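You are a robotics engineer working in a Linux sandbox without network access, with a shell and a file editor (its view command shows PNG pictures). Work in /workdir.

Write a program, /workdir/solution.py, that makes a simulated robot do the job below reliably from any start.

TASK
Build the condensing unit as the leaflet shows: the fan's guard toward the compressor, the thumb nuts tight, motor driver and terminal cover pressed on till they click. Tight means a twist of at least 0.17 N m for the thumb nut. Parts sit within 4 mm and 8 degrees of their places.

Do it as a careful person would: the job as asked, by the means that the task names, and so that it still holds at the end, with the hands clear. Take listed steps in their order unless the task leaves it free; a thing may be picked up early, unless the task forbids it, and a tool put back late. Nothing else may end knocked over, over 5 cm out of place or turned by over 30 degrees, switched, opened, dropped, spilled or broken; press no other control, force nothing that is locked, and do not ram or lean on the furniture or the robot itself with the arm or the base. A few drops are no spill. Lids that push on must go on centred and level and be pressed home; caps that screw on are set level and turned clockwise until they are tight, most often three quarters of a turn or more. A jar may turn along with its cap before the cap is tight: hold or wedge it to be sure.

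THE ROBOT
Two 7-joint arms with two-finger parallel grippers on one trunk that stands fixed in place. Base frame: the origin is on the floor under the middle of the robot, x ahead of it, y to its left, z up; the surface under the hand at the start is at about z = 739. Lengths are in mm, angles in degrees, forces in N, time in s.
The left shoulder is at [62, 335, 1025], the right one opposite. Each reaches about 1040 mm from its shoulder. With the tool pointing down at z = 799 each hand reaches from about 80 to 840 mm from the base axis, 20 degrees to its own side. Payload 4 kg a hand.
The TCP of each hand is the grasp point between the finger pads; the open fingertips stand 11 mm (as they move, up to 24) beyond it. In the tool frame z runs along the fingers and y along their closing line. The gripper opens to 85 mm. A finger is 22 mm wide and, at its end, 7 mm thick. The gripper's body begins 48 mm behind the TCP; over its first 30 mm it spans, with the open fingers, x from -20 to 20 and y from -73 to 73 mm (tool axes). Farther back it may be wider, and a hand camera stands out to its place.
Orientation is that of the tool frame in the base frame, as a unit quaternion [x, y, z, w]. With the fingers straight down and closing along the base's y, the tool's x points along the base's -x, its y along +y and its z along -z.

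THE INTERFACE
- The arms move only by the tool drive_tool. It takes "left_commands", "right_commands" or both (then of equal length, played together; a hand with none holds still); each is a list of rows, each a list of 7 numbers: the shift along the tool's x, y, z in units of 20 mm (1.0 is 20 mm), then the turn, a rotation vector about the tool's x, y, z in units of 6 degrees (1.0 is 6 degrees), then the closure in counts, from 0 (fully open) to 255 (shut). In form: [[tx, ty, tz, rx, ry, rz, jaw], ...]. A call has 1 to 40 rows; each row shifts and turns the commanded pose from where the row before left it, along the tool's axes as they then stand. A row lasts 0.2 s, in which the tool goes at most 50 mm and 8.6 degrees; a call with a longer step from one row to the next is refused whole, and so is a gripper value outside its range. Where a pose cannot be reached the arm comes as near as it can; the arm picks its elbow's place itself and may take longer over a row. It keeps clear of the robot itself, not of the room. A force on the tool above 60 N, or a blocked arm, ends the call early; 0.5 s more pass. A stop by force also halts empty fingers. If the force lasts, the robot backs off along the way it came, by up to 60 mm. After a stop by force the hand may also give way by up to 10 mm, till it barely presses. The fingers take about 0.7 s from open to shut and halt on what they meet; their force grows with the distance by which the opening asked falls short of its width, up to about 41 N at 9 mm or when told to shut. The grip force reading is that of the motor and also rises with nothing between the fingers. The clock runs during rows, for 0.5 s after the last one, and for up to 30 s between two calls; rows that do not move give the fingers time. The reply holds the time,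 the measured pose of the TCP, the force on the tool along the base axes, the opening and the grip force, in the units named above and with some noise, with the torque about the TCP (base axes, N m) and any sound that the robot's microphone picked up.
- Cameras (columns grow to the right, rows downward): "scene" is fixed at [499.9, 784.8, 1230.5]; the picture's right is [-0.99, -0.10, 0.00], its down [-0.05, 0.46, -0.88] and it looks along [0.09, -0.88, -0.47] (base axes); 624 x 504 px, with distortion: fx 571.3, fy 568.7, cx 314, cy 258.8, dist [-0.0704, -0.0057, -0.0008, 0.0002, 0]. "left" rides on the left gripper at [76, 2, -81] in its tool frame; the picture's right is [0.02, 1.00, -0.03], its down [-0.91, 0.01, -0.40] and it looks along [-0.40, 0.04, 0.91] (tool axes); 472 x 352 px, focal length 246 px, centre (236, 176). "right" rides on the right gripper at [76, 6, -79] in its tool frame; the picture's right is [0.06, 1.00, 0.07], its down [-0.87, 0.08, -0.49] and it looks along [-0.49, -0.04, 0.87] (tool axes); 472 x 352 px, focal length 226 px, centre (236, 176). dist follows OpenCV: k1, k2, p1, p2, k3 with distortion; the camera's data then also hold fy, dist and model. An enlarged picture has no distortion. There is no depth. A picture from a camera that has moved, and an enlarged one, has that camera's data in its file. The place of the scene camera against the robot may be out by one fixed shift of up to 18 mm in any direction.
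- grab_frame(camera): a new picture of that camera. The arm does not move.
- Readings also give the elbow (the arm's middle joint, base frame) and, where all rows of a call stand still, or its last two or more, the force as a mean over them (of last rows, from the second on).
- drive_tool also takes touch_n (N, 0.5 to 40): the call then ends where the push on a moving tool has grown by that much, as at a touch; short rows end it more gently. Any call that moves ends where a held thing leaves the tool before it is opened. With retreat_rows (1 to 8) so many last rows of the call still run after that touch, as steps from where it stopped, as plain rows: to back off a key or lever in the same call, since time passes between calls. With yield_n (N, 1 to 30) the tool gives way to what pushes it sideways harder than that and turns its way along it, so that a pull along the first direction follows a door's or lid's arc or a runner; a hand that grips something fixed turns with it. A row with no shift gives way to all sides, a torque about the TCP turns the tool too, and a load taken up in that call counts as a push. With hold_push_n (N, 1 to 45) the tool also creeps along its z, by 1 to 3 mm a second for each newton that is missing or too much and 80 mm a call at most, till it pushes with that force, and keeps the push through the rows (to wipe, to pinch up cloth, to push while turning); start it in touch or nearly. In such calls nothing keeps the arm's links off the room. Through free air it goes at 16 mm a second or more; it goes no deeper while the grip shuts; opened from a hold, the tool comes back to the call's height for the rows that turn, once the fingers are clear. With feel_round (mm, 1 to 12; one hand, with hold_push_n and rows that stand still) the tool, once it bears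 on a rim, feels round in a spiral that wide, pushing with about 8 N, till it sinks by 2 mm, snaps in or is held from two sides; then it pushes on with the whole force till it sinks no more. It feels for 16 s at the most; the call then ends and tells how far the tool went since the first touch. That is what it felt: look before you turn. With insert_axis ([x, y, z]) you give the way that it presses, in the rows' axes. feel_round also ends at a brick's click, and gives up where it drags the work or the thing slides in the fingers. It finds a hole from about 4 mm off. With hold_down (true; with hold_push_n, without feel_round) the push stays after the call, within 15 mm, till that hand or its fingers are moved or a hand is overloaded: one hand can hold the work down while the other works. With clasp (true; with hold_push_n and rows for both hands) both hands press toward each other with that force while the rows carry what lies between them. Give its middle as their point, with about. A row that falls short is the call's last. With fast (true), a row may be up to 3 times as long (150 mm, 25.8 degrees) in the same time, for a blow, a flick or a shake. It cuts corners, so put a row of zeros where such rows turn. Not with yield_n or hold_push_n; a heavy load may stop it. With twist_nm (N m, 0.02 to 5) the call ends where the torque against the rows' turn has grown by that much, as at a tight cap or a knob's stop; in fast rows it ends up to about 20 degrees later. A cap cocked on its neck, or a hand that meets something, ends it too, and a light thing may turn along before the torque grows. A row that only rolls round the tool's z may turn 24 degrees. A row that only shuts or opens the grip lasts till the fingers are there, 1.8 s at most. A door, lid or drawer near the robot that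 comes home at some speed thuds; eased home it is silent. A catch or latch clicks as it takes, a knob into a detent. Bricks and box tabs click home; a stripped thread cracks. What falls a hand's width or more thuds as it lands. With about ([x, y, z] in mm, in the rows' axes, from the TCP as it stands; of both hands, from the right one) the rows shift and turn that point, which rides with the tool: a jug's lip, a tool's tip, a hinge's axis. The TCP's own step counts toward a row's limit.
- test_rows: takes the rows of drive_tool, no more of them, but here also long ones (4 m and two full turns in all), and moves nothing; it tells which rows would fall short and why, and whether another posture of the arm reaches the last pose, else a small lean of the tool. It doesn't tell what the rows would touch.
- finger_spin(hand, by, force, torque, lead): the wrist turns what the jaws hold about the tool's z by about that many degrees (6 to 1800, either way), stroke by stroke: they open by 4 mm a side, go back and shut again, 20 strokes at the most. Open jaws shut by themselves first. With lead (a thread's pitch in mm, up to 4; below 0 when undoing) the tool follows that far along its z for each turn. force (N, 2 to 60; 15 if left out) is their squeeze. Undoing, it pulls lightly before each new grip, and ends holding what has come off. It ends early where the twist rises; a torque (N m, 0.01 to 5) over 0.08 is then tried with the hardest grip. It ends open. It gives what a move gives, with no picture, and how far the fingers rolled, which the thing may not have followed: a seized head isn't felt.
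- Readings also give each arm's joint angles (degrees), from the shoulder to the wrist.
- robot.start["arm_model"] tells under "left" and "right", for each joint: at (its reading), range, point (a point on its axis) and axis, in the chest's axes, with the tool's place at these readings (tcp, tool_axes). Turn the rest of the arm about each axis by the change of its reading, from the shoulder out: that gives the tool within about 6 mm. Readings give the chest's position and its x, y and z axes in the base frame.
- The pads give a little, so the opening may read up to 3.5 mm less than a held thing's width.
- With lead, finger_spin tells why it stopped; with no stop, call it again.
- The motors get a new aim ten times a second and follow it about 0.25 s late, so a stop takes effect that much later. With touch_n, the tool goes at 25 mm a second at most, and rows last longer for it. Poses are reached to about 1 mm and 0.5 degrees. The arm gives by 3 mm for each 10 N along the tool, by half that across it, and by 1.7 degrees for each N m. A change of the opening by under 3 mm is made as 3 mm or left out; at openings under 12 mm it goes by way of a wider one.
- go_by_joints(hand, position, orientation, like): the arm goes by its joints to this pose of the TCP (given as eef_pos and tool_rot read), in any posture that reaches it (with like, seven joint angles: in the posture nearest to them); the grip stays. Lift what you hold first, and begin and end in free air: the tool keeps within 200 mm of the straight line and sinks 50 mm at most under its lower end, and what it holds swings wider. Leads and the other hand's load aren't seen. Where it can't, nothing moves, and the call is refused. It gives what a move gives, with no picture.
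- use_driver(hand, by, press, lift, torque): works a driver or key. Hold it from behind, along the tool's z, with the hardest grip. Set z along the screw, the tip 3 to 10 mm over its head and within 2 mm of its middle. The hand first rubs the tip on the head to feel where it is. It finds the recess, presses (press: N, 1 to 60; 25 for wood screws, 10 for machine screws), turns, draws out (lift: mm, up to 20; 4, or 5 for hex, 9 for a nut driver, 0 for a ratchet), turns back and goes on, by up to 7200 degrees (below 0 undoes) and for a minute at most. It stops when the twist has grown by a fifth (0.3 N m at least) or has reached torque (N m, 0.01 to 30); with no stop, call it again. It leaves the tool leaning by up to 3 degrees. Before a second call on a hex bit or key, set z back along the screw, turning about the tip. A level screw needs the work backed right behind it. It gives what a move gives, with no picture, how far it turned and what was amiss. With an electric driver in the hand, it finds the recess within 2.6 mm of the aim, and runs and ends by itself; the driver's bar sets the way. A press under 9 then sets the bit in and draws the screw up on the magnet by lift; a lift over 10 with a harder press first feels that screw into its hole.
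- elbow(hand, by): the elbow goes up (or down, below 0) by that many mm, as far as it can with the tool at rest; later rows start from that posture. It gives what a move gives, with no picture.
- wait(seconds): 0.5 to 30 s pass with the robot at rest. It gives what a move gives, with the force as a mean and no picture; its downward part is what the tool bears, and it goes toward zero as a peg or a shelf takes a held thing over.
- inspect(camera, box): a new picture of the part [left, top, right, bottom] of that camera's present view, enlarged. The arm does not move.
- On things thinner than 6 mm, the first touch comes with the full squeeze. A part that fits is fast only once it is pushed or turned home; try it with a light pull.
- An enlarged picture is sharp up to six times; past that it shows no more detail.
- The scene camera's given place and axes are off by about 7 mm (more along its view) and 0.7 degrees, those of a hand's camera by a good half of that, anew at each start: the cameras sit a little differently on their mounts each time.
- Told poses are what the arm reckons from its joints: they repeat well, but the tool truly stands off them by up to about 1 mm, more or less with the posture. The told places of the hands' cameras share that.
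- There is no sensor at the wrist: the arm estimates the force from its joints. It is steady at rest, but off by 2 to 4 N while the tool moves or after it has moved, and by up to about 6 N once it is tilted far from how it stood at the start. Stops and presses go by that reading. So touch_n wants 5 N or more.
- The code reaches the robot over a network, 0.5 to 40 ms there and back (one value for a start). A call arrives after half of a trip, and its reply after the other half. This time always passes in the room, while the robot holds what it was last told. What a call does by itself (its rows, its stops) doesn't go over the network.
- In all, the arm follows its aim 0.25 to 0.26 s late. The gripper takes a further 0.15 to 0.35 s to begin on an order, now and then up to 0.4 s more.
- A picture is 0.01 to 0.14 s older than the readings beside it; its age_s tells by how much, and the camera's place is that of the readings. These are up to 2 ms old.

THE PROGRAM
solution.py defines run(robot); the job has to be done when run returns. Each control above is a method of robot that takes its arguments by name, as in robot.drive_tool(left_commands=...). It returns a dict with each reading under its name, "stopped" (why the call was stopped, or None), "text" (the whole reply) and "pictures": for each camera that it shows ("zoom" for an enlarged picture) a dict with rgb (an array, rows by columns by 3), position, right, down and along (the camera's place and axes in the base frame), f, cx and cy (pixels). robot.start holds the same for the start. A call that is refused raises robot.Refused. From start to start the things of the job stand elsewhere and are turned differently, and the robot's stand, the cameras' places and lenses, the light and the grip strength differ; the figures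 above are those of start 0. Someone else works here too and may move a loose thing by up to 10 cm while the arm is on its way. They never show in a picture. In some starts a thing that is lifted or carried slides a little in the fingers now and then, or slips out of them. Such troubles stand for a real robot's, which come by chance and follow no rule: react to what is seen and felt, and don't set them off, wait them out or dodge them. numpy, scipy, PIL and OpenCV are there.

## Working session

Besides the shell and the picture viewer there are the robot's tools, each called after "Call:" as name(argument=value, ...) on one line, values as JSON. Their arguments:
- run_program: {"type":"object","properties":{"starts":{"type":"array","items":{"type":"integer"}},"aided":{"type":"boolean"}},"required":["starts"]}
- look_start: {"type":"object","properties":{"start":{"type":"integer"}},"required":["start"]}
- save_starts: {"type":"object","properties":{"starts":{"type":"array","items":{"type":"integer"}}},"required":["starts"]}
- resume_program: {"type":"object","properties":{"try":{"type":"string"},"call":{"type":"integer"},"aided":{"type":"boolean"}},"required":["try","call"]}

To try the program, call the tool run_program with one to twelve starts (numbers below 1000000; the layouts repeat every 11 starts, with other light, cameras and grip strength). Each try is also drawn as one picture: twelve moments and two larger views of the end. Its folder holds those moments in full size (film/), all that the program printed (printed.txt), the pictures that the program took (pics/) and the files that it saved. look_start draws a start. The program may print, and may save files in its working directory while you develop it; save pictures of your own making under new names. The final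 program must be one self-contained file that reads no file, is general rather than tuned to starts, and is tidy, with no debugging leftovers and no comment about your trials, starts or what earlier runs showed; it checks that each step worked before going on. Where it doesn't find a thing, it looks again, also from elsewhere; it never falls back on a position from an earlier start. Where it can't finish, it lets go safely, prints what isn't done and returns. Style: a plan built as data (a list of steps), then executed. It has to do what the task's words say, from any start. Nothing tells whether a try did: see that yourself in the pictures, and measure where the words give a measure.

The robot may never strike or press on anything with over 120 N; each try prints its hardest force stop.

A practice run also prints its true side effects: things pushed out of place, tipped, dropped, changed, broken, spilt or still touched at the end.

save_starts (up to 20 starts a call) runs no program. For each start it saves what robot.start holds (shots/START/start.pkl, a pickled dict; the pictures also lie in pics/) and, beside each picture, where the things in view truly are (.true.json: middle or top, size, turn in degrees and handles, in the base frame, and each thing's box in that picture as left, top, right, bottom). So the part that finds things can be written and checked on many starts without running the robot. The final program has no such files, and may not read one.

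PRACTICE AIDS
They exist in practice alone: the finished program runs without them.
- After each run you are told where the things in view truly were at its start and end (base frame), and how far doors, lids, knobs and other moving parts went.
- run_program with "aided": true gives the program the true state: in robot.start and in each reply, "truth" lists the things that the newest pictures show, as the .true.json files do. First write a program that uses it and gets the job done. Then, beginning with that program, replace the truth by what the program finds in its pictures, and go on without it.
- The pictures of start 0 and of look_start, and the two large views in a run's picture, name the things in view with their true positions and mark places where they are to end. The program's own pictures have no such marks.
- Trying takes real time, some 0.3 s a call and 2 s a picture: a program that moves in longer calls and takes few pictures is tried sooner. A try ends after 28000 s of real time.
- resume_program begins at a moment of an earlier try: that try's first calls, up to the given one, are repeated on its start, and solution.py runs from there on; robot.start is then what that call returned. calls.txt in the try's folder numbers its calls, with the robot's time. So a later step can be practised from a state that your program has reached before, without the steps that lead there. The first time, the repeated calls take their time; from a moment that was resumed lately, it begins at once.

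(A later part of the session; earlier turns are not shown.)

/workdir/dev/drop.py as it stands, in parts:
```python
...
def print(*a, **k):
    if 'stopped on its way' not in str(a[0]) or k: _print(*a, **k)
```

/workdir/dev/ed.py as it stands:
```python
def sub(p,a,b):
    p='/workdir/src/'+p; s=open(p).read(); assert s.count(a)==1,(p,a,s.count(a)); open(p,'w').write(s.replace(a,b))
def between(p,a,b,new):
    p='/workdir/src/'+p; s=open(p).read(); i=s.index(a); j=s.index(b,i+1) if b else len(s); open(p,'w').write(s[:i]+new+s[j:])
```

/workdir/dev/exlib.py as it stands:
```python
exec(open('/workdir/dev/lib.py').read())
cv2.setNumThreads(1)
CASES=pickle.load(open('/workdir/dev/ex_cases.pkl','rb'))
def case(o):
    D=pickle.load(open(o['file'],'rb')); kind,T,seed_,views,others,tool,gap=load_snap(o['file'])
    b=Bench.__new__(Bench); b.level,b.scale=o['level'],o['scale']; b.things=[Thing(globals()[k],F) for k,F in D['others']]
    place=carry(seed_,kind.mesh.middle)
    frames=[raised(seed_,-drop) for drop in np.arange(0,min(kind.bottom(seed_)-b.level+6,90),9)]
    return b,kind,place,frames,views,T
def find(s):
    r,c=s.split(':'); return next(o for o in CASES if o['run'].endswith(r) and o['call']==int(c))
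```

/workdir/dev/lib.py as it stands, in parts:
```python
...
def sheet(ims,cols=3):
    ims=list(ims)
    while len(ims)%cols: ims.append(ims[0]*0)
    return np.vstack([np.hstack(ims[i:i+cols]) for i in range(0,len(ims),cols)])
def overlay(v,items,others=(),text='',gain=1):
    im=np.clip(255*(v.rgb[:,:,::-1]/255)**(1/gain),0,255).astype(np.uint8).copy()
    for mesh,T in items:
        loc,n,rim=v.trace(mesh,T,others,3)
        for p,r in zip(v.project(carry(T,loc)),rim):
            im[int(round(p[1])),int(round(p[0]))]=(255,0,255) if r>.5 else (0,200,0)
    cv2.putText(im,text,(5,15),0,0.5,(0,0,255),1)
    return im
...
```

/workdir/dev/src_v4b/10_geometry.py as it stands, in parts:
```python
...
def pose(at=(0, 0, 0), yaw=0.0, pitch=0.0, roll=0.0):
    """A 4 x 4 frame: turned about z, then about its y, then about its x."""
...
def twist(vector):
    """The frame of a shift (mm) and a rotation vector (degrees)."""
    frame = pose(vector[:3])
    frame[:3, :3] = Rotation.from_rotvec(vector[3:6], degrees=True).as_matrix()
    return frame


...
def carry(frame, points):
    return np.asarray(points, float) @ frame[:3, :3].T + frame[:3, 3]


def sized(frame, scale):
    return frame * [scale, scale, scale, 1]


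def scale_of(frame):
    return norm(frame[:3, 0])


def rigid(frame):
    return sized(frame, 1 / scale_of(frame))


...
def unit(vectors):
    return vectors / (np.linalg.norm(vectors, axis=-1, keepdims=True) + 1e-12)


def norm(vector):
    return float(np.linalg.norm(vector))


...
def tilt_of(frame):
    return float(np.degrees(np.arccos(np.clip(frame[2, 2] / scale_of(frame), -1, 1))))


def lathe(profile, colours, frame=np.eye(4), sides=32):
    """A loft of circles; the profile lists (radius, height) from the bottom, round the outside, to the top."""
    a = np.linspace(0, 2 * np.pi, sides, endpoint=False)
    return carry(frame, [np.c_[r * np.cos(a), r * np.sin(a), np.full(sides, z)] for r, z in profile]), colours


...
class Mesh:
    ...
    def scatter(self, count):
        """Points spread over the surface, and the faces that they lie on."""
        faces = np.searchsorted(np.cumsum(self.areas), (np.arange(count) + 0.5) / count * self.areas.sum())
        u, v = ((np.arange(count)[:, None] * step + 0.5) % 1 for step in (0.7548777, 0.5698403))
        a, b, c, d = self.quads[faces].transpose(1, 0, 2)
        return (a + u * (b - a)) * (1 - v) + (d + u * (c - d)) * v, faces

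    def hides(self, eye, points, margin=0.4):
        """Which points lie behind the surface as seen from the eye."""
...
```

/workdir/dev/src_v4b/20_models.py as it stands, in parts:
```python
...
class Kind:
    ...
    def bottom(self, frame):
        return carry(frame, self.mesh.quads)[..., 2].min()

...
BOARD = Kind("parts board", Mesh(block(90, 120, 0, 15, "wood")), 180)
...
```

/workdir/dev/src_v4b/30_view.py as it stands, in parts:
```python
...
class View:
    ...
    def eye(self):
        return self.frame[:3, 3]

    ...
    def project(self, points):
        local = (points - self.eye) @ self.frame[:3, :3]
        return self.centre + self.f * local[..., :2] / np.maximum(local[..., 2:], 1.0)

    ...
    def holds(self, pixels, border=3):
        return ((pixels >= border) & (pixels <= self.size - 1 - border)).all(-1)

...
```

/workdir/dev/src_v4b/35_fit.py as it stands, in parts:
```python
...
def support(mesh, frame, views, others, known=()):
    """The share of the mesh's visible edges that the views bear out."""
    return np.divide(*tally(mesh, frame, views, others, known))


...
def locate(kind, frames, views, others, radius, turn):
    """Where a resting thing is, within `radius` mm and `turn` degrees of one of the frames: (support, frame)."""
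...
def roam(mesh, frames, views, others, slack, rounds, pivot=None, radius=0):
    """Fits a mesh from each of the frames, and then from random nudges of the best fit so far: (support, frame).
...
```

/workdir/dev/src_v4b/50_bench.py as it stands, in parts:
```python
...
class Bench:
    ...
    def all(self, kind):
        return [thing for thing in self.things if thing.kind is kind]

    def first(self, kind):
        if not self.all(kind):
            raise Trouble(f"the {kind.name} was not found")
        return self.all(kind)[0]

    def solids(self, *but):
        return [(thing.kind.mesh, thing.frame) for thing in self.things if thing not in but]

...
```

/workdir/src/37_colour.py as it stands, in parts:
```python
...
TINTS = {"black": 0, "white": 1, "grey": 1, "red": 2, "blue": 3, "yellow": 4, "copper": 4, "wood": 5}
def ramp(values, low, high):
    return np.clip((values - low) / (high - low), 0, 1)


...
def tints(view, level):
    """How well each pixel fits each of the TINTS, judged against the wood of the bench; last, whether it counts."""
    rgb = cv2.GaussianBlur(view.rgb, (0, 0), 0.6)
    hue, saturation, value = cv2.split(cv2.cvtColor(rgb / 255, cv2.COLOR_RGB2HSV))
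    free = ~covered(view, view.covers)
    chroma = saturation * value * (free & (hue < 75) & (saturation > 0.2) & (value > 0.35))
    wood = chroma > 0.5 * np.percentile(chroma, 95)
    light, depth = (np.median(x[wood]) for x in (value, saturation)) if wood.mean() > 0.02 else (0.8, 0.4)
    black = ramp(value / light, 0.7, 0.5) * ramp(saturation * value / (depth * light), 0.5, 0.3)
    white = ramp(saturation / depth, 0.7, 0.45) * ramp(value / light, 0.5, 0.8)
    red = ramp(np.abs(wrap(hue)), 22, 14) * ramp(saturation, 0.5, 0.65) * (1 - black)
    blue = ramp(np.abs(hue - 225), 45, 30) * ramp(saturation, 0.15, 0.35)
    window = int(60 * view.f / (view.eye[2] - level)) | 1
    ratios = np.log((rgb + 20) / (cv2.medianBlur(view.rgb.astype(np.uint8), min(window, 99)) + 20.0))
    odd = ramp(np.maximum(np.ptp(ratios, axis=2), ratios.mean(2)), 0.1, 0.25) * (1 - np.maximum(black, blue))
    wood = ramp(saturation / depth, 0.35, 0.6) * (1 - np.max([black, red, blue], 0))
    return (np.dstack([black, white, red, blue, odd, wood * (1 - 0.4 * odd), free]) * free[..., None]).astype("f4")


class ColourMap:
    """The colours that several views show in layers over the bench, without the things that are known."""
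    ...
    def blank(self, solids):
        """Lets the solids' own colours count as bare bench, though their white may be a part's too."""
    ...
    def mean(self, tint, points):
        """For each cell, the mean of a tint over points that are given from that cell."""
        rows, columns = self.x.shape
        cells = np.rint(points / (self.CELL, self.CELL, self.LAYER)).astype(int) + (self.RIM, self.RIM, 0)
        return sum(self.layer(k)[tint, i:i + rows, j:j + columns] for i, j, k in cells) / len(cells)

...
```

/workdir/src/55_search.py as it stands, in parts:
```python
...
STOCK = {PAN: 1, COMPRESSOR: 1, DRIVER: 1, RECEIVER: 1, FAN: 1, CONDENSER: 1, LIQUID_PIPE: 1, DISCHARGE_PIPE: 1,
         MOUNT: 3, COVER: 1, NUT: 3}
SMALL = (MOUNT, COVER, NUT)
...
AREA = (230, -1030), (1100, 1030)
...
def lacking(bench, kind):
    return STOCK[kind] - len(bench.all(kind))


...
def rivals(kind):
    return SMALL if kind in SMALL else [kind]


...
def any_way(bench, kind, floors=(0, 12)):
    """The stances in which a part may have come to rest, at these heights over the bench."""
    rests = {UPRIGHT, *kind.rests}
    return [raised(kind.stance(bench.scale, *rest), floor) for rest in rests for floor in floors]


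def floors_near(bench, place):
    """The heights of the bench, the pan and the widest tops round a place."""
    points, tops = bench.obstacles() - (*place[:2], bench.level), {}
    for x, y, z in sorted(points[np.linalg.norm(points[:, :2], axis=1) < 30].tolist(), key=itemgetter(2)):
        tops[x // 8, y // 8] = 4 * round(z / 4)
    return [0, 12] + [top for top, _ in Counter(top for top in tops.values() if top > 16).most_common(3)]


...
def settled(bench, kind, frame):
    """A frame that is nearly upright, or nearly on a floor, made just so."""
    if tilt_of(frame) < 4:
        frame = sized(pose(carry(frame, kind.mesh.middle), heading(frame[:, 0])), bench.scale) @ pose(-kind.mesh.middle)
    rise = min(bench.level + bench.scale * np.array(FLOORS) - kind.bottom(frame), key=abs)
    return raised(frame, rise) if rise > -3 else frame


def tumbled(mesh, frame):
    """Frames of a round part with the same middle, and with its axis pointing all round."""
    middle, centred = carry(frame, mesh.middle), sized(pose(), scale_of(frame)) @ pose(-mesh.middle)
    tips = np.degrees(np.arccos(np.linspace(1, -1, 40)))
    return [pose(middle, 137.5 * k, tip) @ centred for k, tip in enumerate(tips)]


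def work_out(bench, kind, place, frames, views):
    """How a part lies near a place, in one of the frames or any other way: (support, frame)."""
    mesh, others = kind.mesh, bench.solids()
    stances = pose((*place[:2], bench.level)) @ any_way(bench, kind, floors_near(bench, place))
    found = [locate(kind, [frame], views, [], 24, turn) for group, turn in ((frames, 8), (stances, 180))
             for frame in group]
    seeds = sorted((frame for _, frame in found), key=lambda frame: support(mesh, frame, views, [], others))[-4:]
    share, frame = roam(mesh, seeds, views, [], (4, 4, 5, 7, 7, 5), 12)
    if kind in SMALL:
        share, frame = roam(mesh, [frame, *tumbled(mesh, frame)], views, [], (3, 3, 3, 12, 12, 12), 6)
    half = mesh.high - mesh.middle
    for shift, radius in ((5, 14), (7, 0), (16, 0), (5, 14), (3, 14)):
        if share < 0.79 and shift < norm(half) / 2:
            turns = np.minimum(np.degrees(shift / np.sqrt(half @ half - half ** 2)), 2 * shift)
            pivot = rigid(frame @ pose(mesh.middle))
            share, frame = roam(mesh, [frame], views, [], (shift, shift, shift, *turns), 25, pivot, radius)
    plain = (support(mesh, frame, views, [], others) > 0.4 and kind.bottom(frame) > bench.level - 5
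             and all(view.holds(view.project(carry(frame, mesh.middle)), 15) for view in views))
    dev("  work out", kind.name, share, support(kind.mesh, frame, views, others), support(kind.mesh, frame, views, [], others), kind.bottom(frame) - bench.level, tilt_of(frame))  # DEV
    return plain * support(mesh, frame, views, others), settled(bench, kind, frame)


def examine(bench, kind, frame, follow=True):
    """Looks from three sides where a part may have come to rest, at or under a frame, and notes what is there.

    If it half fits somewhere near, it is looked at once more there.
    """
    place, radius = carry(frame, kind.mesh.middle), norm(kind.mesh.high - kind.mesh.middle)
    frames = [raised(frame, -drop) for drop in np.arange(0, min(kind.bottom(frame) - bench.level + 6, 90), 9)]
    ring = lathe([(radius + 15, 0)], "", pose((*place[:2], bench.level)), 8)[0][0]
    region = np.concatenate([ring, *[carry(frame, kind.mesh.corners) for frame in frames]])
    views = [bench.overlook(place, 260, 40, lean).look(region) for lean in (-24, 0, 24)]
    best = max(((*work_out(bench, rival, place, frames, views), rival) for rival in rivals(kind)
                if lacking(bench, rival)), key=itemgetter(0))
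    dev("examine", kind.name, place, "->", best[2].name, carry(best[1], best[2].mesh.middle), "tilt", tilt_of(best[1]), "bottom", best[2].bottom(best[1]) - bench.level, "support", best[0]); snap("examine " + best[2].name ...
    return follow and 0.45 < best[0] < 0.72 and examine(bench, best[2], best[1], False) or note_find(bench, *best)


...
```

View /workdir/view/s.png

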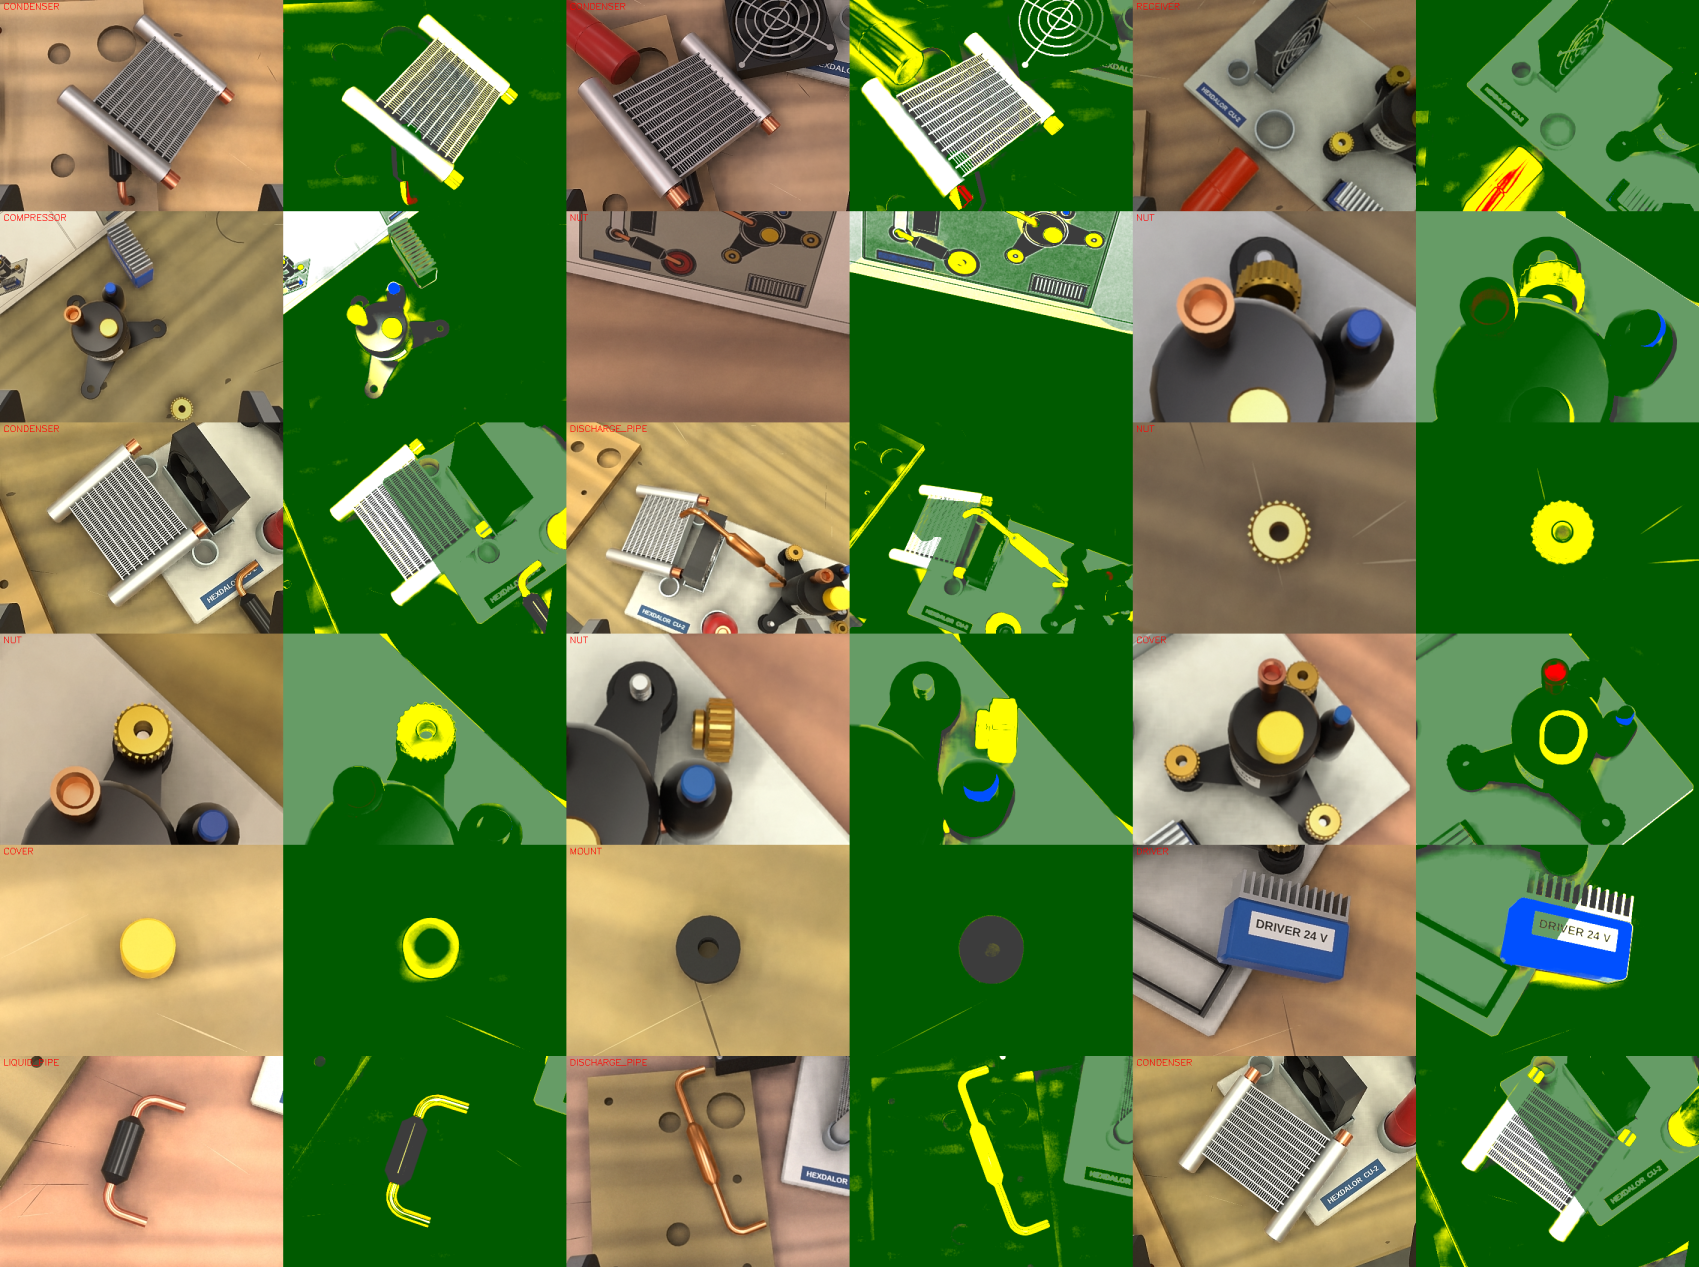

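```bash
cd /workdir && cat > dev/new1.py <<'EOF'
class Likeness:
    def __init__(self, colours, kind):
        self.kind, self.views = kind, colours.views
        self.points, faces = kind.mesh.scatter(160)
        self.tints = np.array([TINTS[name] for name in kind.mesh.colours[faces]])
        self.maps = []
        for maps in colours.maps:
            strange = cv2.morphologyEx(ramp(maps[..., :5].max(2), 0.4, 0.8), cv2.MORPH_CLOSE, np.ones((7, 7)))
            both = (strange[..., None] + maps[..., :5]) / 2 + 0.4 * (1 - maps[..., 6:])
            self.maps.append(np.pad(cv2.GaussianBlur(both, (0, 0), 2), [(1, 1), (1, 1), (0, 0)], constant_values=0.4))

    def __call__(self, frames):
        points = self.points @ np.swapaxes(frames[..., :3, :3], -1, -2) + frames[..., None, :3, 3]
        total = 0
        for view, maps in zip(self.views, self.maps):
            pixels = np.clip(view.project(points) + 1.5, 0, view.size + 1).astype(int)
            total = total + maps[pixels[..., 1], pixels[..., 0], self.tints].mean(-1)
        return total / len(self.views)

    def climb(self, frames):
        mesh, rng = self.kind.mesh, np.random.default_rng(0)
        radius = norm(mesh.high - mesh.middle)
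        for spread in np.geomspace(1, 0.08, 24):
            nudges = rng.normal(0, [spread * (radius / 6 + 4)] * 3 + [spread * 20] * 3, (30, 6)) * (np.arange(30) > 0)[:, None]
            tries = frames[:, None] @ pose(mesh.middle) @ [twist(nudge) for nudge in nudges] @ pose(-mesh.middle)
            frames = tries[np.arange(len(tries)), self(tries).argmax(1)]
        return frames[np.argsort(-self(frames))]

def work_out2(bench, kind, place, frames, views, colours):
    mesh, others = kind.mesh, bench.solids()
    like = Likeness(colours, kind)
    starts = np.array([*frames, *[pose((*place[:2], bench.level), yaw) @ stance for stance in any_way(bench, kind, [6]) for yaw in range(0, 360, 30)]])
    seeds = like.climb(starts)
    top = like(seeds[0])
    share, frame = roam(mesh, seeds[:12], views, [], (4, 4, 5, 7, 7, 5), 12)
    s0 = share
    if kind in SMALL:
        share, frame = roam(mesh, [frame, *tumbled(mesh, frame)], views, [], (3, 3, 3, 12, 12, 12), 6)
    s1 = share
    half = mesh.high - mesh.middle
    for shift, radius in ((5, 14), (7, 0), (3, 14)):
        if share < 0.79 and shift < norm(half) / 2 and top > 0.55:
            turns = np.minimum(np.degrees(shift / np.sqrt(half @ half - half ** 2)), 2 * shift)
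            pivot = rigid(frame @ pose(mesh.middle))
            share, frame = roam(mesh, [frame], views, [], (shift, shift, shift, *turns), 25, pivot, radius)
    plain = (support(mesh, frame, views, [], others) > 0.4 and kind.bottom(frame) > bench.level - 5
             and all(view.holds(view.project(carry(frame, mesh.middle)), 15) for view in views))
    return plain * support(mesh, frame, views, others), settled(bench, kind, frame), kind, f'top {top:.2f} like {like(frame):.2f} s {s0:.2f} {s1:.2f} {share:.2f}'

def choose(bench, kind, place, frames, views):
    colours = ColourMap(views, bench.level, *AREA); colours.blank(bench.solids(*bench.all(BOARD)))
    return max((work_out2(bench, rival, place, frames, views, colours) for rival in rivals(kind) if lacking(bench, rival)), key=itemgetter(0))
EOF
cat > dev/ex2.py <<'EOF'
import os
os.environ['OMP_NUM_THREADS']=os.environ['OPENBLAS_NUM_THREADS']='1'
exec(open('/workdir/dev/exlib.py').read())
from multiprocessing import Pool
def dev(*a): pass
exec(open(sys.argv[1]).read())
def pickset():
    G=defaultdict(list); out=[]
    for o in CASES:
        if o['t']: G[o['run'],o['kind'],*[int(round(c/8)) for c in o['t']['centre']]].append(o)
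        elif o['res']=='WRONG': out.append(o)
    for v in G.values(): out+=v[:2] if v[0]['res']=='ok' else v[:3]+[o for o in v[3:] if o['res']=='ok'][:1]
    none=[o for o in CASES if o['res']=='none']
    return out+none[::12]+[find('241:944')]
def one(o):
    b,kind,place,frames,views,T=case(o); t0=time.time()
    share,F,k,note=choose(b,kind,place,frames,views); t=o['t']
    if not t and o['share']>.74: t=dict(name=kind.name,centre=carry(T,kind.mesh.middle),tilt=round(tilt_of(T)))
    if share>0.62:
        tl=min(abs(tilt_of(F@u)-t['tilt']) for u in k.turns) if t else 0
        res='ok' if t and t['name'].endswith(k.name) and norm(t['centre']-carry(F,k.mesh.middle))<(5 if k in SMALL else 14) and tl<12 else 'WRONG'
    else: res='none' if not t else 'miss' if norm((t['centre']-place)[:2])<28 else 'far'
    return (o['res'],res),f"{o['res']}>{res} {o['run'][-3:]}:{o['call']} {k.name[:10]} {o['share']:.2f}>{share:.2f} tilt {tilt_of(F):.0f} bot {k.bottom(F)-b.level:.0f} {note} | {t and (np.round(t['centre']-carry(F,k.mesh.middle)).astype(int).tolist(),round(t['tilt']),o['off'])} {time.time()-t0:.0f}s",F,k.name,time.time()-t0
if __name__=='__main__':
    os_=[find(s) for s in sys.argv[2:]] or pickset()
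    R=Pool(2).map(one,os_,1)
    print(len(R),sorted(Counter(r[0] for r in R).items()),'mean s',np.mean([r[4] for r in R]))
    if sys.argv[2:]:
        print('\n'.join(r[1] for r in R)); ims=[]
        for o,r in zip(os_,R):
            k=next(k for k in STOCK if k.name==r[3]); ims+=[overlay(v,[(k.mesh,r[2])],text=r[1][:30]) for v in case(o)[4]]
        cv2.imwrite('/workdir/view/s.png',cv2.resize(sheet(ims,3 if len(ims)<13 else 6),None,fx=.7,fy=.7,interpolation=cv2.INTER_AREA))
    else: open('/workdir/dev/ex_last.txt','w').write('\n'.join(r[1] for r in R)+'\n')
EOF
cat > /tmp/e4.py <<'EOF'
exec(open('dev/ed.py').read())
sub('37_colour.py','''    window = int(60 * view.f / (view.eye[2] - level)) | 1
    ratios = np.log((rgb + 20) / (cv2.medianBlur(view.rgb.astype(np.uint8), min(window, 99)) + 20.0))
''','''    window = int(60 * view.f / (view.eye[2] - level)) | 1
    ratios = np.log((rgb + 20) / (cv2.medianBlur(view.rgb.astype(np.uint8), min(window, 199)) + 20.0))
''')
EOF
python3 /tmp/e4.py; python3 dev/ex2.py dev/new1.py 237:1147 241:944 232:958 240:317 241:475 235:362 231:1043 231:1223 223:899 236:498
```

```text
10 [(('WRONG', 'miss'), 1), (('WRONG', 'none'), 2), (('far', 'far'), 1), (('far', 'ok'), 2), (('miss', 'miss'), 2), (('miss', 'ok'), 1), (('none', 'none'), 1)] mean s 6.370977091789245
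miss>miss 237:1147 condenser 0.45>0.00 tilt 82 bot 0 top 0.70 like 0.69 s 0.46 0.46 0.46 | ([-13, 10, -33], 98, 10) 6s
none>none 241:944 condenser 0.55>0.00 tilt 89 bot 0 top 0.79 like 0.70 s 0.57 0.57 0.58 | None 6s
WRONG>none 232:958 receiver 0.66>0.00 tilt 56 bot 0 top 0.87 like 0.72 s 0.27 0.27 0.36 | None 4s
far>ok 240:317 compressor 0.00>0.80 tilt 0 bot 0 top 0.80 like 0.78 s 0.80 0.80 0.80 | ([0, 0, 0], 0, 36) 3s
WRONG>none 241:475 thumb nut 0.68>0.58 tilt 95 bot 6 top 0.75 like 0.49 s 0.47 0.47 0.58 | None 8s
miss>ok 235:362 thumb nut 0.00>0.82 tilt 64 bot 33 top 0.77 like 0.75 s 0.68 0.68 0.68 | ([0, 1, -1], 62, 4) 8s
WRONG>miss 231:1043 condenser 0.63>0.00 tilt 17 bot 0 top 0.76 like 0.74 s 0.49 0.49 0.54 | ([-3, -10, -35], 73, 16) 7s
far>ok 231:1223 discharge  0.00>0.82 tilt 31 bot 11 top 0.81 like 0.76 s 0.80 0.80 0.80 | ([-2, 0, 0], 31, 46) 1s
far>far 223:899 motor driv 0.60>0.00 tilt 170 bot 0 top 0.38 like 0.35 s 0.42 0.42 0.42 | ([-5, -1, 11], 7, 41) 3s
miss>miss 236:498 motor driv 0.55>0.00 tilt 106 bot 0 top 0.68 like 0.63 s 0.51 0.51 0.52 | ([-1, 1, -4], 17, 3) 16s
```

View /workdir/view/s.png

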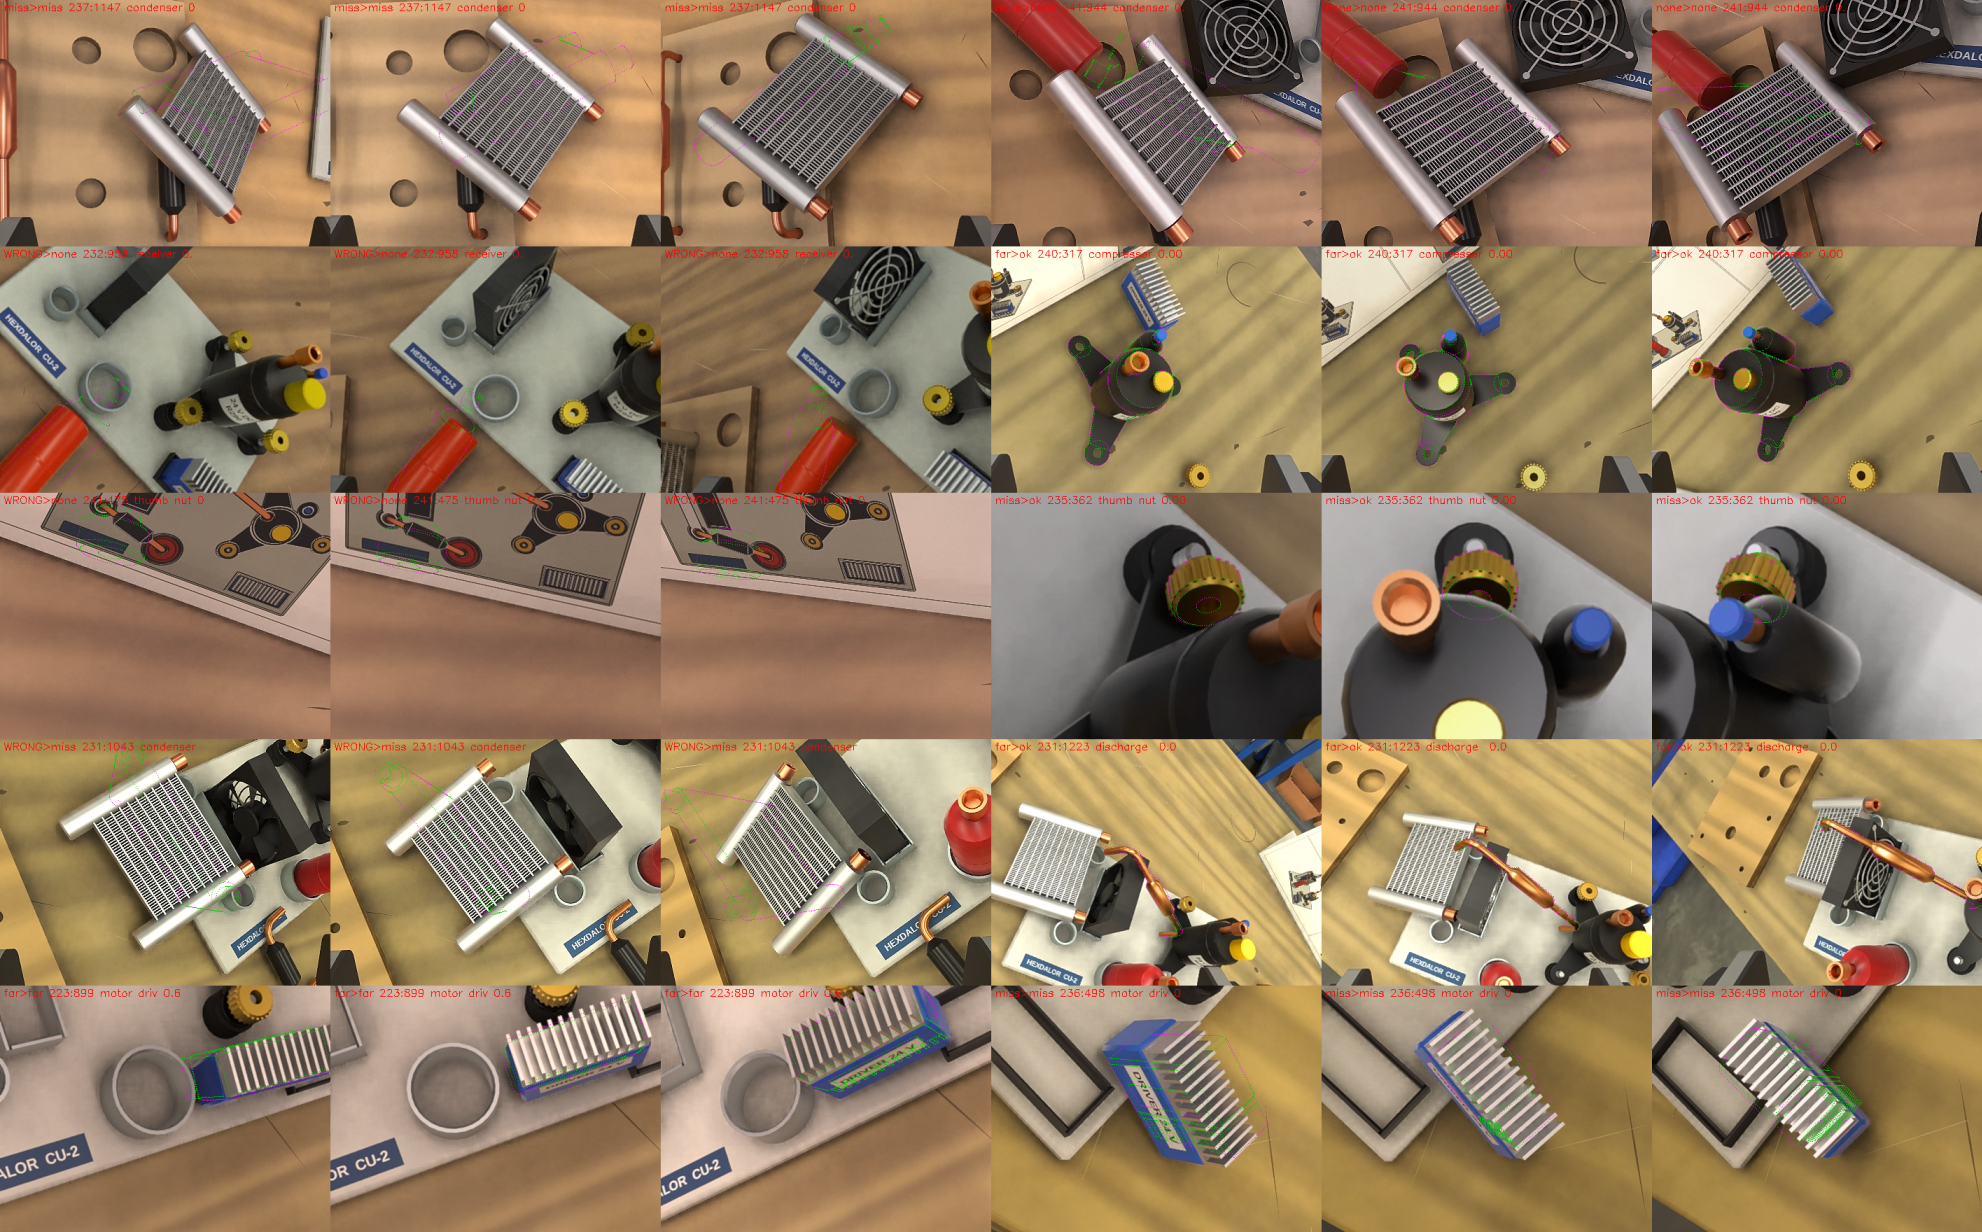

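```bash
cd /workdir && python3 - <<'EOF'
s=open('dev/new1.py').read()
i=s.index('def work_out2')
new='''class Likeness:
    def __init__(self, colours, kind):
        mesh = self.mesh = kind.mesh
        self.views, self.level, self.maps = colours.views, colours.level, []
        points, faces = mesh.scatter(400)
        eyes = 1000 * unit(np.random.default_rng(0).normal(size=(30, 3)))
        facing = np.maximum(eyes @ mesh.normals[faces].T, 0)
        bare = (facing * [~mesh.hides(eye, points) for eye in eyes]).sum(0) / facing.sum(0)
        keep = np.searchsorted(np.cumsum(bare), (np.arange(200) + 0.5) / 200 * bare.sum())
        self.points, self.normals = points[keep], mesh.normals[faces[keep]]
        self.tints = np.array([TINTS[name] for name in mesh.colours[faces[keep]]])
        for maps in colours.maps:
            strange = cv2.morphologyEx(ramp(maps[..., :5].max(2), 0.4, 0.8), cv2.MORPH_CLOSE, np.ones((7, 7)))
            votes = (np.maximum(1.3 * strange[..., None], 2 * maps[..., :5]) - 1) * maps[..., 6:]
            self.maps.append(np.pad(cv2.GaussianBlur(votes, (0, 0), 3), [(1, 1), (1, 1), (0, 0)]))

    def __call__(self, frames):
        turns, total = np.swapaxes(frames[..., :3, :3], -1, -2), 0
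        points, normals = self.points @ turns + frames[..., None, :3, 3], self.normals @ turns
        for view, maps in zip(self.views, self.maps):
            pixels = np.clip(view.project(points) + 1.5, 0, view.size + 1).astype(int)
            areas = np.maximum((normals * unit(view.eye - points)).sum(-1), 0)
            total = total + (maps[pixels[..., 1], pixels[..., 0], self.tints] * areas).mean(-1)
        return 4 * total / len(self.views)

    def climb(self, frames):
        mesh, rng = self.mesh, np.random.default_rng(0)
        radius = norm(mesh.high - mesh.middle)
        for spread in np.geomspace(1, 0.08, 24):
            nudges = rng.normal(0, [spread * (radius / 6 + 4)] * 3 + [spread * 20] * 3, (30, 6)) * (np.arange(30) > 0)[:, None]
            tries = frames[:, None] @ pose(mesh.middle) @ [twist(nudge) for nudge in nudges] @ pose(-mesh.middle)
            tries[..., 2, 3] = np.maximum(tries[..., 2, 3], self.level - (tries[..., 2, :3] @ self.points.T).min(-1))
            frames = tries[np.arange(len(tries)), self(tries).argmax(1)]
        return frames[np.argsort(-self(frames))]

'''
open('dev/new1.py','w').write(new+s[i:].replace('top > 0.55','top > 0.1'))
EOF
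python3 dev/ex2.py dev/new1.py 237:1147 241:944 232:958 240:317 241:475 235:362 231:1043 231:1223 223:899 236:498
```

```text
10 [(('WRONG', 'WRONG'), 1), (('WRONG', 'none'), 1), (('WRONG', 'ok'), 1), (('far', 'ok'), 3), (('miss', 'ok'), 3), (('none', 'WRONG'), 1)] mean s 5.0091029644012455
miss>ok 237:1147 condenser 0.45>0.85 tilt 98 bot 0 top 0.55 like 0.54 s 0.85 0.85 0.85 | ([0, 0, 0], 98, 10) 2s
none>WRONG 241:944 condenser 0.55>0.77 tilt 87 bot 0 top 0.69 like 0.67 s 0.64 0.64 0.77 | None 8s
WRONG>WRONG 232:958 receiver 0.66>0.92 tilt 90 bot 0 top 0.72 like 0.71 s 0.92 0.92 0.92 | None 2s
far>ok 240:317 compressor 0.00>0.81 tilt 0 bot 0 top 0.58 like 0.57 s 0.81 0.81 0.81 | ([0, 0, 0], 0, 36) 5s
WRONG>none 241:475 thumb nut 0.68>0.43 tilt 27 bot 29 top 0.55 like -0.00 s 0.43 0.44 0.43 | None 8s
miss>ok 235:362 thumb nut 0.00>0.82 tilt 64 bot 33 top 0.59 like 0.53 s 0.67 0.67 0.69 | ([0, 1, -1], 62, 4) 10s
WRONG>ok 231:1043 condenser 0.63>0.84 tilt 74 bot 0 top 0.61 like 0.58 s 0.84 0.84 0.84 | ([0, 0, -1], 73, 16) 2s
far>ok 231:1223 discharge  0.00>0.82 tilt 31 bot 11 top 0.53 like 0.53 s 0.80 0.80 0.80 | ([-1, -1, -1], 31, 46) 2s
far>ok 223:899 motor driv 0.60>0.77 tilt 7 bot 11 top 0.03 like 0.01 s 0.77 0.77 0.77 | ([-1, 1, 0], 7, 41) 5s
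miss>ok 236:498 motor driv 0.55>0.89 tilt 17 bot 0 top 0.21 like 0.19 s 0.89 0.89 0.89 | ([0, 0, 1], 17, 3) 5s
```

```bash
cd /workdir && time python3 dev/ex2.py dev/new1.py; grep -vE '^(ok>ok|none>none|miss>ok|far>ok|WRONG>ok)' dev/ex_last.txt | cut -c1-150
```

```text
Still running in the background as job /tmp/bash_jobs.1000/dece0f7d9b2e (pid 15476).
```

```bash
cd /workdir; head -1 /tmp/bash_jobs.1000/dece0f7d9b2e/stdout; grep -vE '^(ok>ok|none>none|miss>ok|far>ok|WRONG>ok|far>far)' dev/ex_last.txt | cut -c1-150; echo; grep -E '>ok' dev/ex_last.txt | sed -E 's/^\S+ \S+ (...).* like (\S+).*/\1 \2/' | sort -k1,1 -k2,2g | awk '{a[$1]=a[$1]" "$2} END{for(k in a) print k, substr(a[k],1,50)}'; grep -E 'none>none' dev/ex_last.txt | sed -E 's/^\S+ \S+ (...).*>(\S+) tilt.* top (\S+) like (\S+).*/\1:\2\/\3\/\4/' | sort | tr '\n' ' '
```

```text
293 [(('WRONG', 'WRONG'), 4), (('WRONG', 'far'), 2), (('WRONG', 'none'), 1), (('WRONG', 'ok'), 14), (('far', 'WRONG'), 1), (('far', 'far'), 9), (('far', 'ok'), 21), (('miss', 'ok'), 9), (('none', 'WRONG'), 13), (('none', 'none'), 56), (('ok', 'WRONG'), 3), (('ok', 'miss'), 3), (('ok', 'ok'), 157)] mean s 5.8929652825964185
WRONG>WRONG 231:644 terminal c 0.68>0.68 tilt 180 bot 0 top 0.92 like 0.57 s 0.61 0.67 0.68 | None 9s
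WRONG>WRONG 231:650 terminal c 0.72>0.73 tilt 179 bot 0 top 0.93 like 0.58 s 0.64 0.74 0.73 | None 9s
WRONG>far 231:1244 discharge  0.75>0.00 tilt 151 bot 0 top 0.40 like 0.26 s 0.62 0.62 0.66 | ([34, -23, -6], 4, None) 5s
WRONG>WRONG 232:958 receiver 0.66>0.92 tilt 90 bot 0 top 0.72 like 0.71 s 0.92 0.92 0.92 | None 2s
WRONG>far 235:377 thumb nut 0.85>0.51 tilt 52 bot 32 top 0.49 like -0.47 s 0.25 0.26 0.67 | ([2, 1, -7], 95, None) 9s
WRONG>none 241:475 thumb nut 0.68>0.43 tilt 27 bot 29 top 0.55 like -0.00 s 0.43 0.44 0.43 | None 9s
WRONG>WRONG 231:388 thumb nut 0.66>0.67 tilt 56 bot 0 top 0.66 like 0.59 s 0.66 0.67 0.68 | ([-3, 0, 9], 180, 32) 9s
ok>WRONG 231:436 thumb nut 0.75>0.69 tilt 0 bot 6 top 0.90 like 0.86 s 0.72 0.72 0.71 | ([-1, 0, 6], 180, 11) 10s
far>WRONG 231:1034 liquid pip 0.00>0.79 tilt 109 bot 0 top 0.66 like 0.61 s 0.77 0.77 0.78 | ([0, -2, -5], 87, 68) 5s
ok>WRONG 234:587 thumb nut 0.79>0.76 tilt 5 bot 6 top 0.90 like 0.87 s 0.73 0.76 0.76 | ([0, 1, 4], 180, 24) 9s
ok>miss 234:1041 condenser 0.86>0.00 tilt 24 bot 0 top -0.03 like -0.13 s 0.23 0.23 0.23 | ([-13, -9, 3], 7, 8) 3s
ok>miss 236:598 terminal c 0.92>0.00 tilt 98 bot 6 top 0.48 like 0.40 s 0.44 0.44 0.44 | ([-1, -3, 5], 90, 21) 8s
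ok>miss 236:615 terminal c 0.89>0.00 tilt 90 bot 12 top 0.28 like 0.19 s 0.40 0.50 0.56 | ([0, 0, 0], 90, 1) 8s
ok>WRONG 237:477 thumb nut 0.91>0.79 tilt 0 bot 6 top 0.99 like 0.95 s 0.72 0.75 0.78 | ([-1, 2, 7], 180, 35) 9s
none>WRONG 200:151 compressor 0.00>0.80 tilt 0 bot 0 top 0.74 like 0.73 s 0.80 0.80 0.80 | None 5s
none>WRONG 232:903 fan 0.00>0.93 tilt 0 bot 12 top 0.46 like 0.41 s 0.44 0.44 0.95 | None 5s
none>WRONG 232:1521 receiver 0.00>0.94 tilt 180 bot 0 top 0.36 like 0.34 s 0.94 0.94 0.94 | None 2s
none>WRONG 232:1759 receiver 0.00>0.94 tilt 180 bot 0 top 0.32 like 0.32 s 0.94 0.94 0.94 | None 2s
none>WRONG 237:1941 condenser 0.00>0.82 tilt 99 bot 0 top 0.55 like 0.49 s 0.82 0.82 0.82 | None 2s
none>WRONG 240:260 compressor 0.00>0.78 tilt 0 bot 0 top 0.70 like 0.67 s 0.77 0.77 0.78 | None 15s
none>WRONG 240:535 compressor 0.00>0.78 tilt 0 bot 0 top 0.75 like 0.72 s 0.78 0.78 0.78 | None 16s
none>WRONG 240:668 compressor 0.00>0.81 tilt 0 bot 0 top 0.66 like 0.63 s 0.81 0.81 0.81 | None 5s
none>WRONG 240:1599 compressor 0.00>0.81 tilt 0 bot 0 top 0.52 like 0.50 s 0.81 0.81 0.81 | None 5s
none>WRONG 241:926 condenser 0.00>0.81 tilt 86 bot 0 top 0.63 like 0.57 s 0.78 0.78 0.81 | None 5s
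none>WRONG 241:1103 condenser 0.45>0.73 tilt 87 bot 0 top 0.57 like 0.53 s 0.62 0.62 0.72 | None 7s
none>WRONG 241:1311 condenser 0.50>0.77 tilt 86 bot 0 top 0.67 like 0.63 s 0.64 0.64 0.77 | None 8s
none>WRONG 241:944 condenser 0.55>0.77 tilt 87 bot 0 top 0.69 like 0.67 s 0.64 0.64 0.77 | None 10s

com  0.50 0.54 0.57 0.57 0.59 0.59 0.59 0.60 0.62 0.62
con  0.03 0.08 0.10 0.15 0.23 0.38 0.49 0.51 0.54 0.54
ter  -0.31 -0.29 0.42 0.62 0.66 0.77 0.80 0.92 0.94 0.
fan  0.42 0.47 0.49 0.50 0.54 0.55 0.56 0.57 0.58 0.60
rec  0.35 0.38 0.40 0.40 0.40 0.83 0.85 0.85 0.86 0.91
liq  0.65 0.70 0.71 0.71 0.73 0.80 0.80 0.87
mot  0.00 0.01 0.05 0.19 0.21 0.24 0.29 0.29 0.30 0.34
dis  0.47 0.53 0.56 0.68 0.76 0.88
mou  0.46 0.59 0.73 0.74 0.75 0.76 0.78 0.81 0.81 0.82
thu  0.34 0.41 0.50 0.53 0.55 0.68 0.72 0.77 0.78 0.78
com:0.00/0.02/-0.00 com:0.00/0.02/-0.01 com:0.00/0.05/0.03 com:0.00/0.21/0.20 com:0.00/0.24/0.21 com:0.00/0.38/0.31 com:0.00/0.39/0.34 com:0.00/0.49/0.46 con:0.00/0.01/-0.00 con:0.00/0.01/-0.08 con:0.00/0.01/0.00 con:0.00/0.03/0.01 con:0.00/0.04/-0.02 con:0.00/0.04/-0.11 con:0.00/0.10/-0.05 con:0.00/0.20/0.14 con:0.00/0.24/0.11 con:0.00/0.32/0.30 con:0.00/0.38/0.24 con:0.00/0.39/0.31 con:0.00/0.39/0.32 con:0.00/0.55/0.42 con:0.00/0.67/0.51 con:0.00/0.72/0.67 con:0.00/1.14/0.87 con:0.00/1.14/0.99 con:0.00/1.19/0.97 con:0.00/1.20/1.11 con:0.00/1.21/0.93 con:0.00/1.24/1.15 dis:0.00/0.25/-0.18 mot:0.00/0.00/-0.01 mot:0.00/0.02/0.01 mot:0.00/0.07/-0.01 mot:0.00/0.11/0.02 mot:0.00/0.20/0.01 mot:0.00/0.30/0.20 mot:0.00/0.31/0.11 mot:0.00/0.31/0.17 mot:0.00/0.61/0.28 mot:0.00/0.64/0.25 mot:0.00/0.69/0.41 mot:0.43/0.62/0.36 mot:0.56/0.59/0.21 mou:0.00/-0.62/-0.99 mou:0.00/0.00/-0.01 mou:0.00/0.02/0.00 rec:0.00/0.13/0.07 rec:0.00/0.25/0.03 rec:0.00/0.26/0.23 rec:0.00/0.26/0.24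 rec:0.00/0.32/0.06 rec:0.00/0.32/0.23 rec:0.61/0.37/0.29 ter:0.00/0.00/-0.86 thu:0.00/-0.12/-0.64 
```

```bash
cd /workdir && cat > /tmp/e5.py <<'EOF'
exec(open('dev/ed.py').read())
open('src/37_colour.py','a').write('''

class Likeness:
    """How much of a part's colours its mesh covers in the views, less what it covers of the bench and known things."""

    def __init__(self, colours, mesh):
        self.mesh, self.views, self.level, self.votes = mesh, colours.views, colours.level, []
        points, faces = mesh.scatter(400)
        eyes = [1000 * frame[:3, 2] for frame in ALL_ROUND]
        facing = np.maximum(eyes @ mesh.normals[faces].T, 0)
        bare = (facing * [~mesh.hides(eye, points) for eye in eyes]).sum(0) / facing.sum(0)
        chosen = np.searchsorted(np.cumsum(bare), (np.arange(200) + 0.5) / 200 * bare.sum())
        self.points, self.normals = points[chosen], mesh.normals[faces[chosen]]
        self.tints = np.array([TINTS[name] for name in mesh.colours[faces[chosen]]])
        for maps in colours.maps:
            strange = cv2.morphologyEx(ramp(maps[..., :5].max(2), 0.4, 0.8), cv2.MORPH_CLOSE, np.ones((7, 7)))
            votes = (np.maximum(1.3 * strange[..., None], 2 * maps[..., :5]) - 1) * maps[..., 6:]
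            self.votes.append(np.pad(cv2.GaussianBlur(votes, (0, 0), 3), [(1, 1), (1, 1), (0, 0)]))

    def score(self, frames):
        turns, total = np.swapaxes(frames[..., :3, :3], -1, -2), 0
        points, normals = self.points @ turns + frames[..., None, :3, 3], self.normals @ turns
        for view, votes in zip(self.views, self.votes):
            pixels = np.clip(view.project(points) + 1.5, 0, view.size + 1).astype(int)
            areas = np.maximum((normals * unit(view.eye - points)).sum(-1), 0)
            total = total + (votes[pixels[..., 1], pixels[..., 0], self.tints] * areas).mean(-1)
        return total

    def climb(self, frames):
        """Nudges each frame toward more likeness, in ever smaller steps; gives the frames, the best first."""
        mesh, rng = self.mesh, np.random.default_rng(0)
        stride = np.repeat([norm(mesh.high - mesh.middle) / 6 + 4, 20], 3)
        for share in np.geomspace(1, 0.08, 24):
            nudges = [np.eye(4), *map(twist, rng.normal(0, share * stride, (29, 6)))]
            tries = frames[:, None] @ pose(mesh.middle) @ nudges @ pose(-mesh.middle)
            tries[..., 2, 3] = np.maximum(tries[..., 2, 3], self.level - (tries[..., 2, :3] @ self.points.T).min(-1))
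            frames = tries[np.arange(len(tries)), self.score(tries).argmax(1)]
        return frames[np.argsort(-self.score(frames))]
''')
sub('10_geometry.py','''def lathe(profile''','''# Frames whose z axes are spread evenly over all directions.
ALL_ROUND = [pose(yaw=137.5 * k, pitch=np.degrees(np.arccos(z))) for k, z in enumerate(np.linspace(1, -1, 40))]


def lathe(profile''')
between('55_search.py','def tumbled(','def examine(','''def tumbled(mesh, frame):
    """Frames of a round part with the same middle, and with its axis pointing all round."""
    return sized(pose(carry(frame, mesh.middle)), scale_of(frame)) @ ALL_ROUND @ pose(-mesh.middle)


def guess_by_edges(bench, kind, place, frames, views):
    stances = pose((*place[:2], bench.level)) @ any_way(bench, kind, floors_near(bench, place))
    found = [locate(kind, [frame], views, [], 24, turn)[1] for group, turn in ((frames, 8), (stances, 180))
             for frame in group]
    return sorted(found, key=lambda frame: support(kind.mesh, frame, views, [], bench.solids()))[-4:]


def guess_by_colour(bench, kind, place, frames, views):
    colours = ColourMap(views, bench.level, *AREA)
    colours.blank(bench.solids(*bench.all(BOARD)))
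    stances = [pose((*place[:2], bench.level), yaw) @ stance
               for stance in any_way(bench, kind, [6]) for yaw in range(0, 360, 30)]
    return Likeness(colours, kind.mesh).climb(np.array(frames + stances))[:12]


def work_out(bench, kind, place, frames, views):
    """How a part lies near a place, in one of the frames or any other way: (support, frame)."""
    mesh, others = kind.mesh, bench.solids()
    guesses = [roam(mesh, guess(bench, kind, place, frames, views), views, [], (4, 4, 5, 7, 7, 5), 12)[1]
               for guess in (guess_by_edges, guess_by_colour)]
    frame = max(guesses, key=lambda frame: support(mesh, frame, views, [], others))
    share = support(mesh, frame, views, [])
    if kind in SMALL:
        share, frame = roam(mesh, [frame, *tumbled(mesh, frame)], views, [], (3, 3, 3, 12, 12, 12), 6)
    half = mesh.high - mesh.middle
    for shift, radius in ((5, 14), (7, 0), (3, 14)):
        if 0.4 < share < 0.79 and shift < norm(half) / 2:
            turns = np.minimum(np.degrees(shift / np.sqrt(half @ half - half ** 2)), 2 * shift)
            pivot = rigid(frame @ pose(mesh.middle))
            share, frame = roam(mesh, [frame], views, [], (shift, shift, shift, *turns), 25, pivot, radius)
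    plain = (support(mesh, frame, views, [], others) > 0.4 and kind.bottom(frame) > bench.level - 5
             and all(view.holds(view.project(carry(frame, mesh.middle)), 15) for view in views))
    dev("  work out", kind.name, share, support(kind.mesh, frame, views, others), support(kind.mesh, frame, views, [], others), kind.bottom(frame) - bench.level, tilt_of(frame))  # DEV
    return plain * support(mesh, frame, views, others), settled(bench, kind, frame)


''')
EOF
python3 /tmp/e5.py; cat > dev/new2.py <<'EOF'
NOTE=[]
def dev(*a): NOTE.append(' '.join(f'{x:.2f}' for x in a[2:5]))
def choose(bench,kind,place,frames,views):
    return max(((*work_out(bench, rival, place, frames, views), rival, NOTE[-1]) for rival in rivals(kind) if lacking(bench, rival)), key=itemgetter(0))
EOF
nohup python3 dev/ex2.py dev/new2.py > /tmp/ex2.txt 2>&1 &
sleep 1
```

```text
(no output)
```

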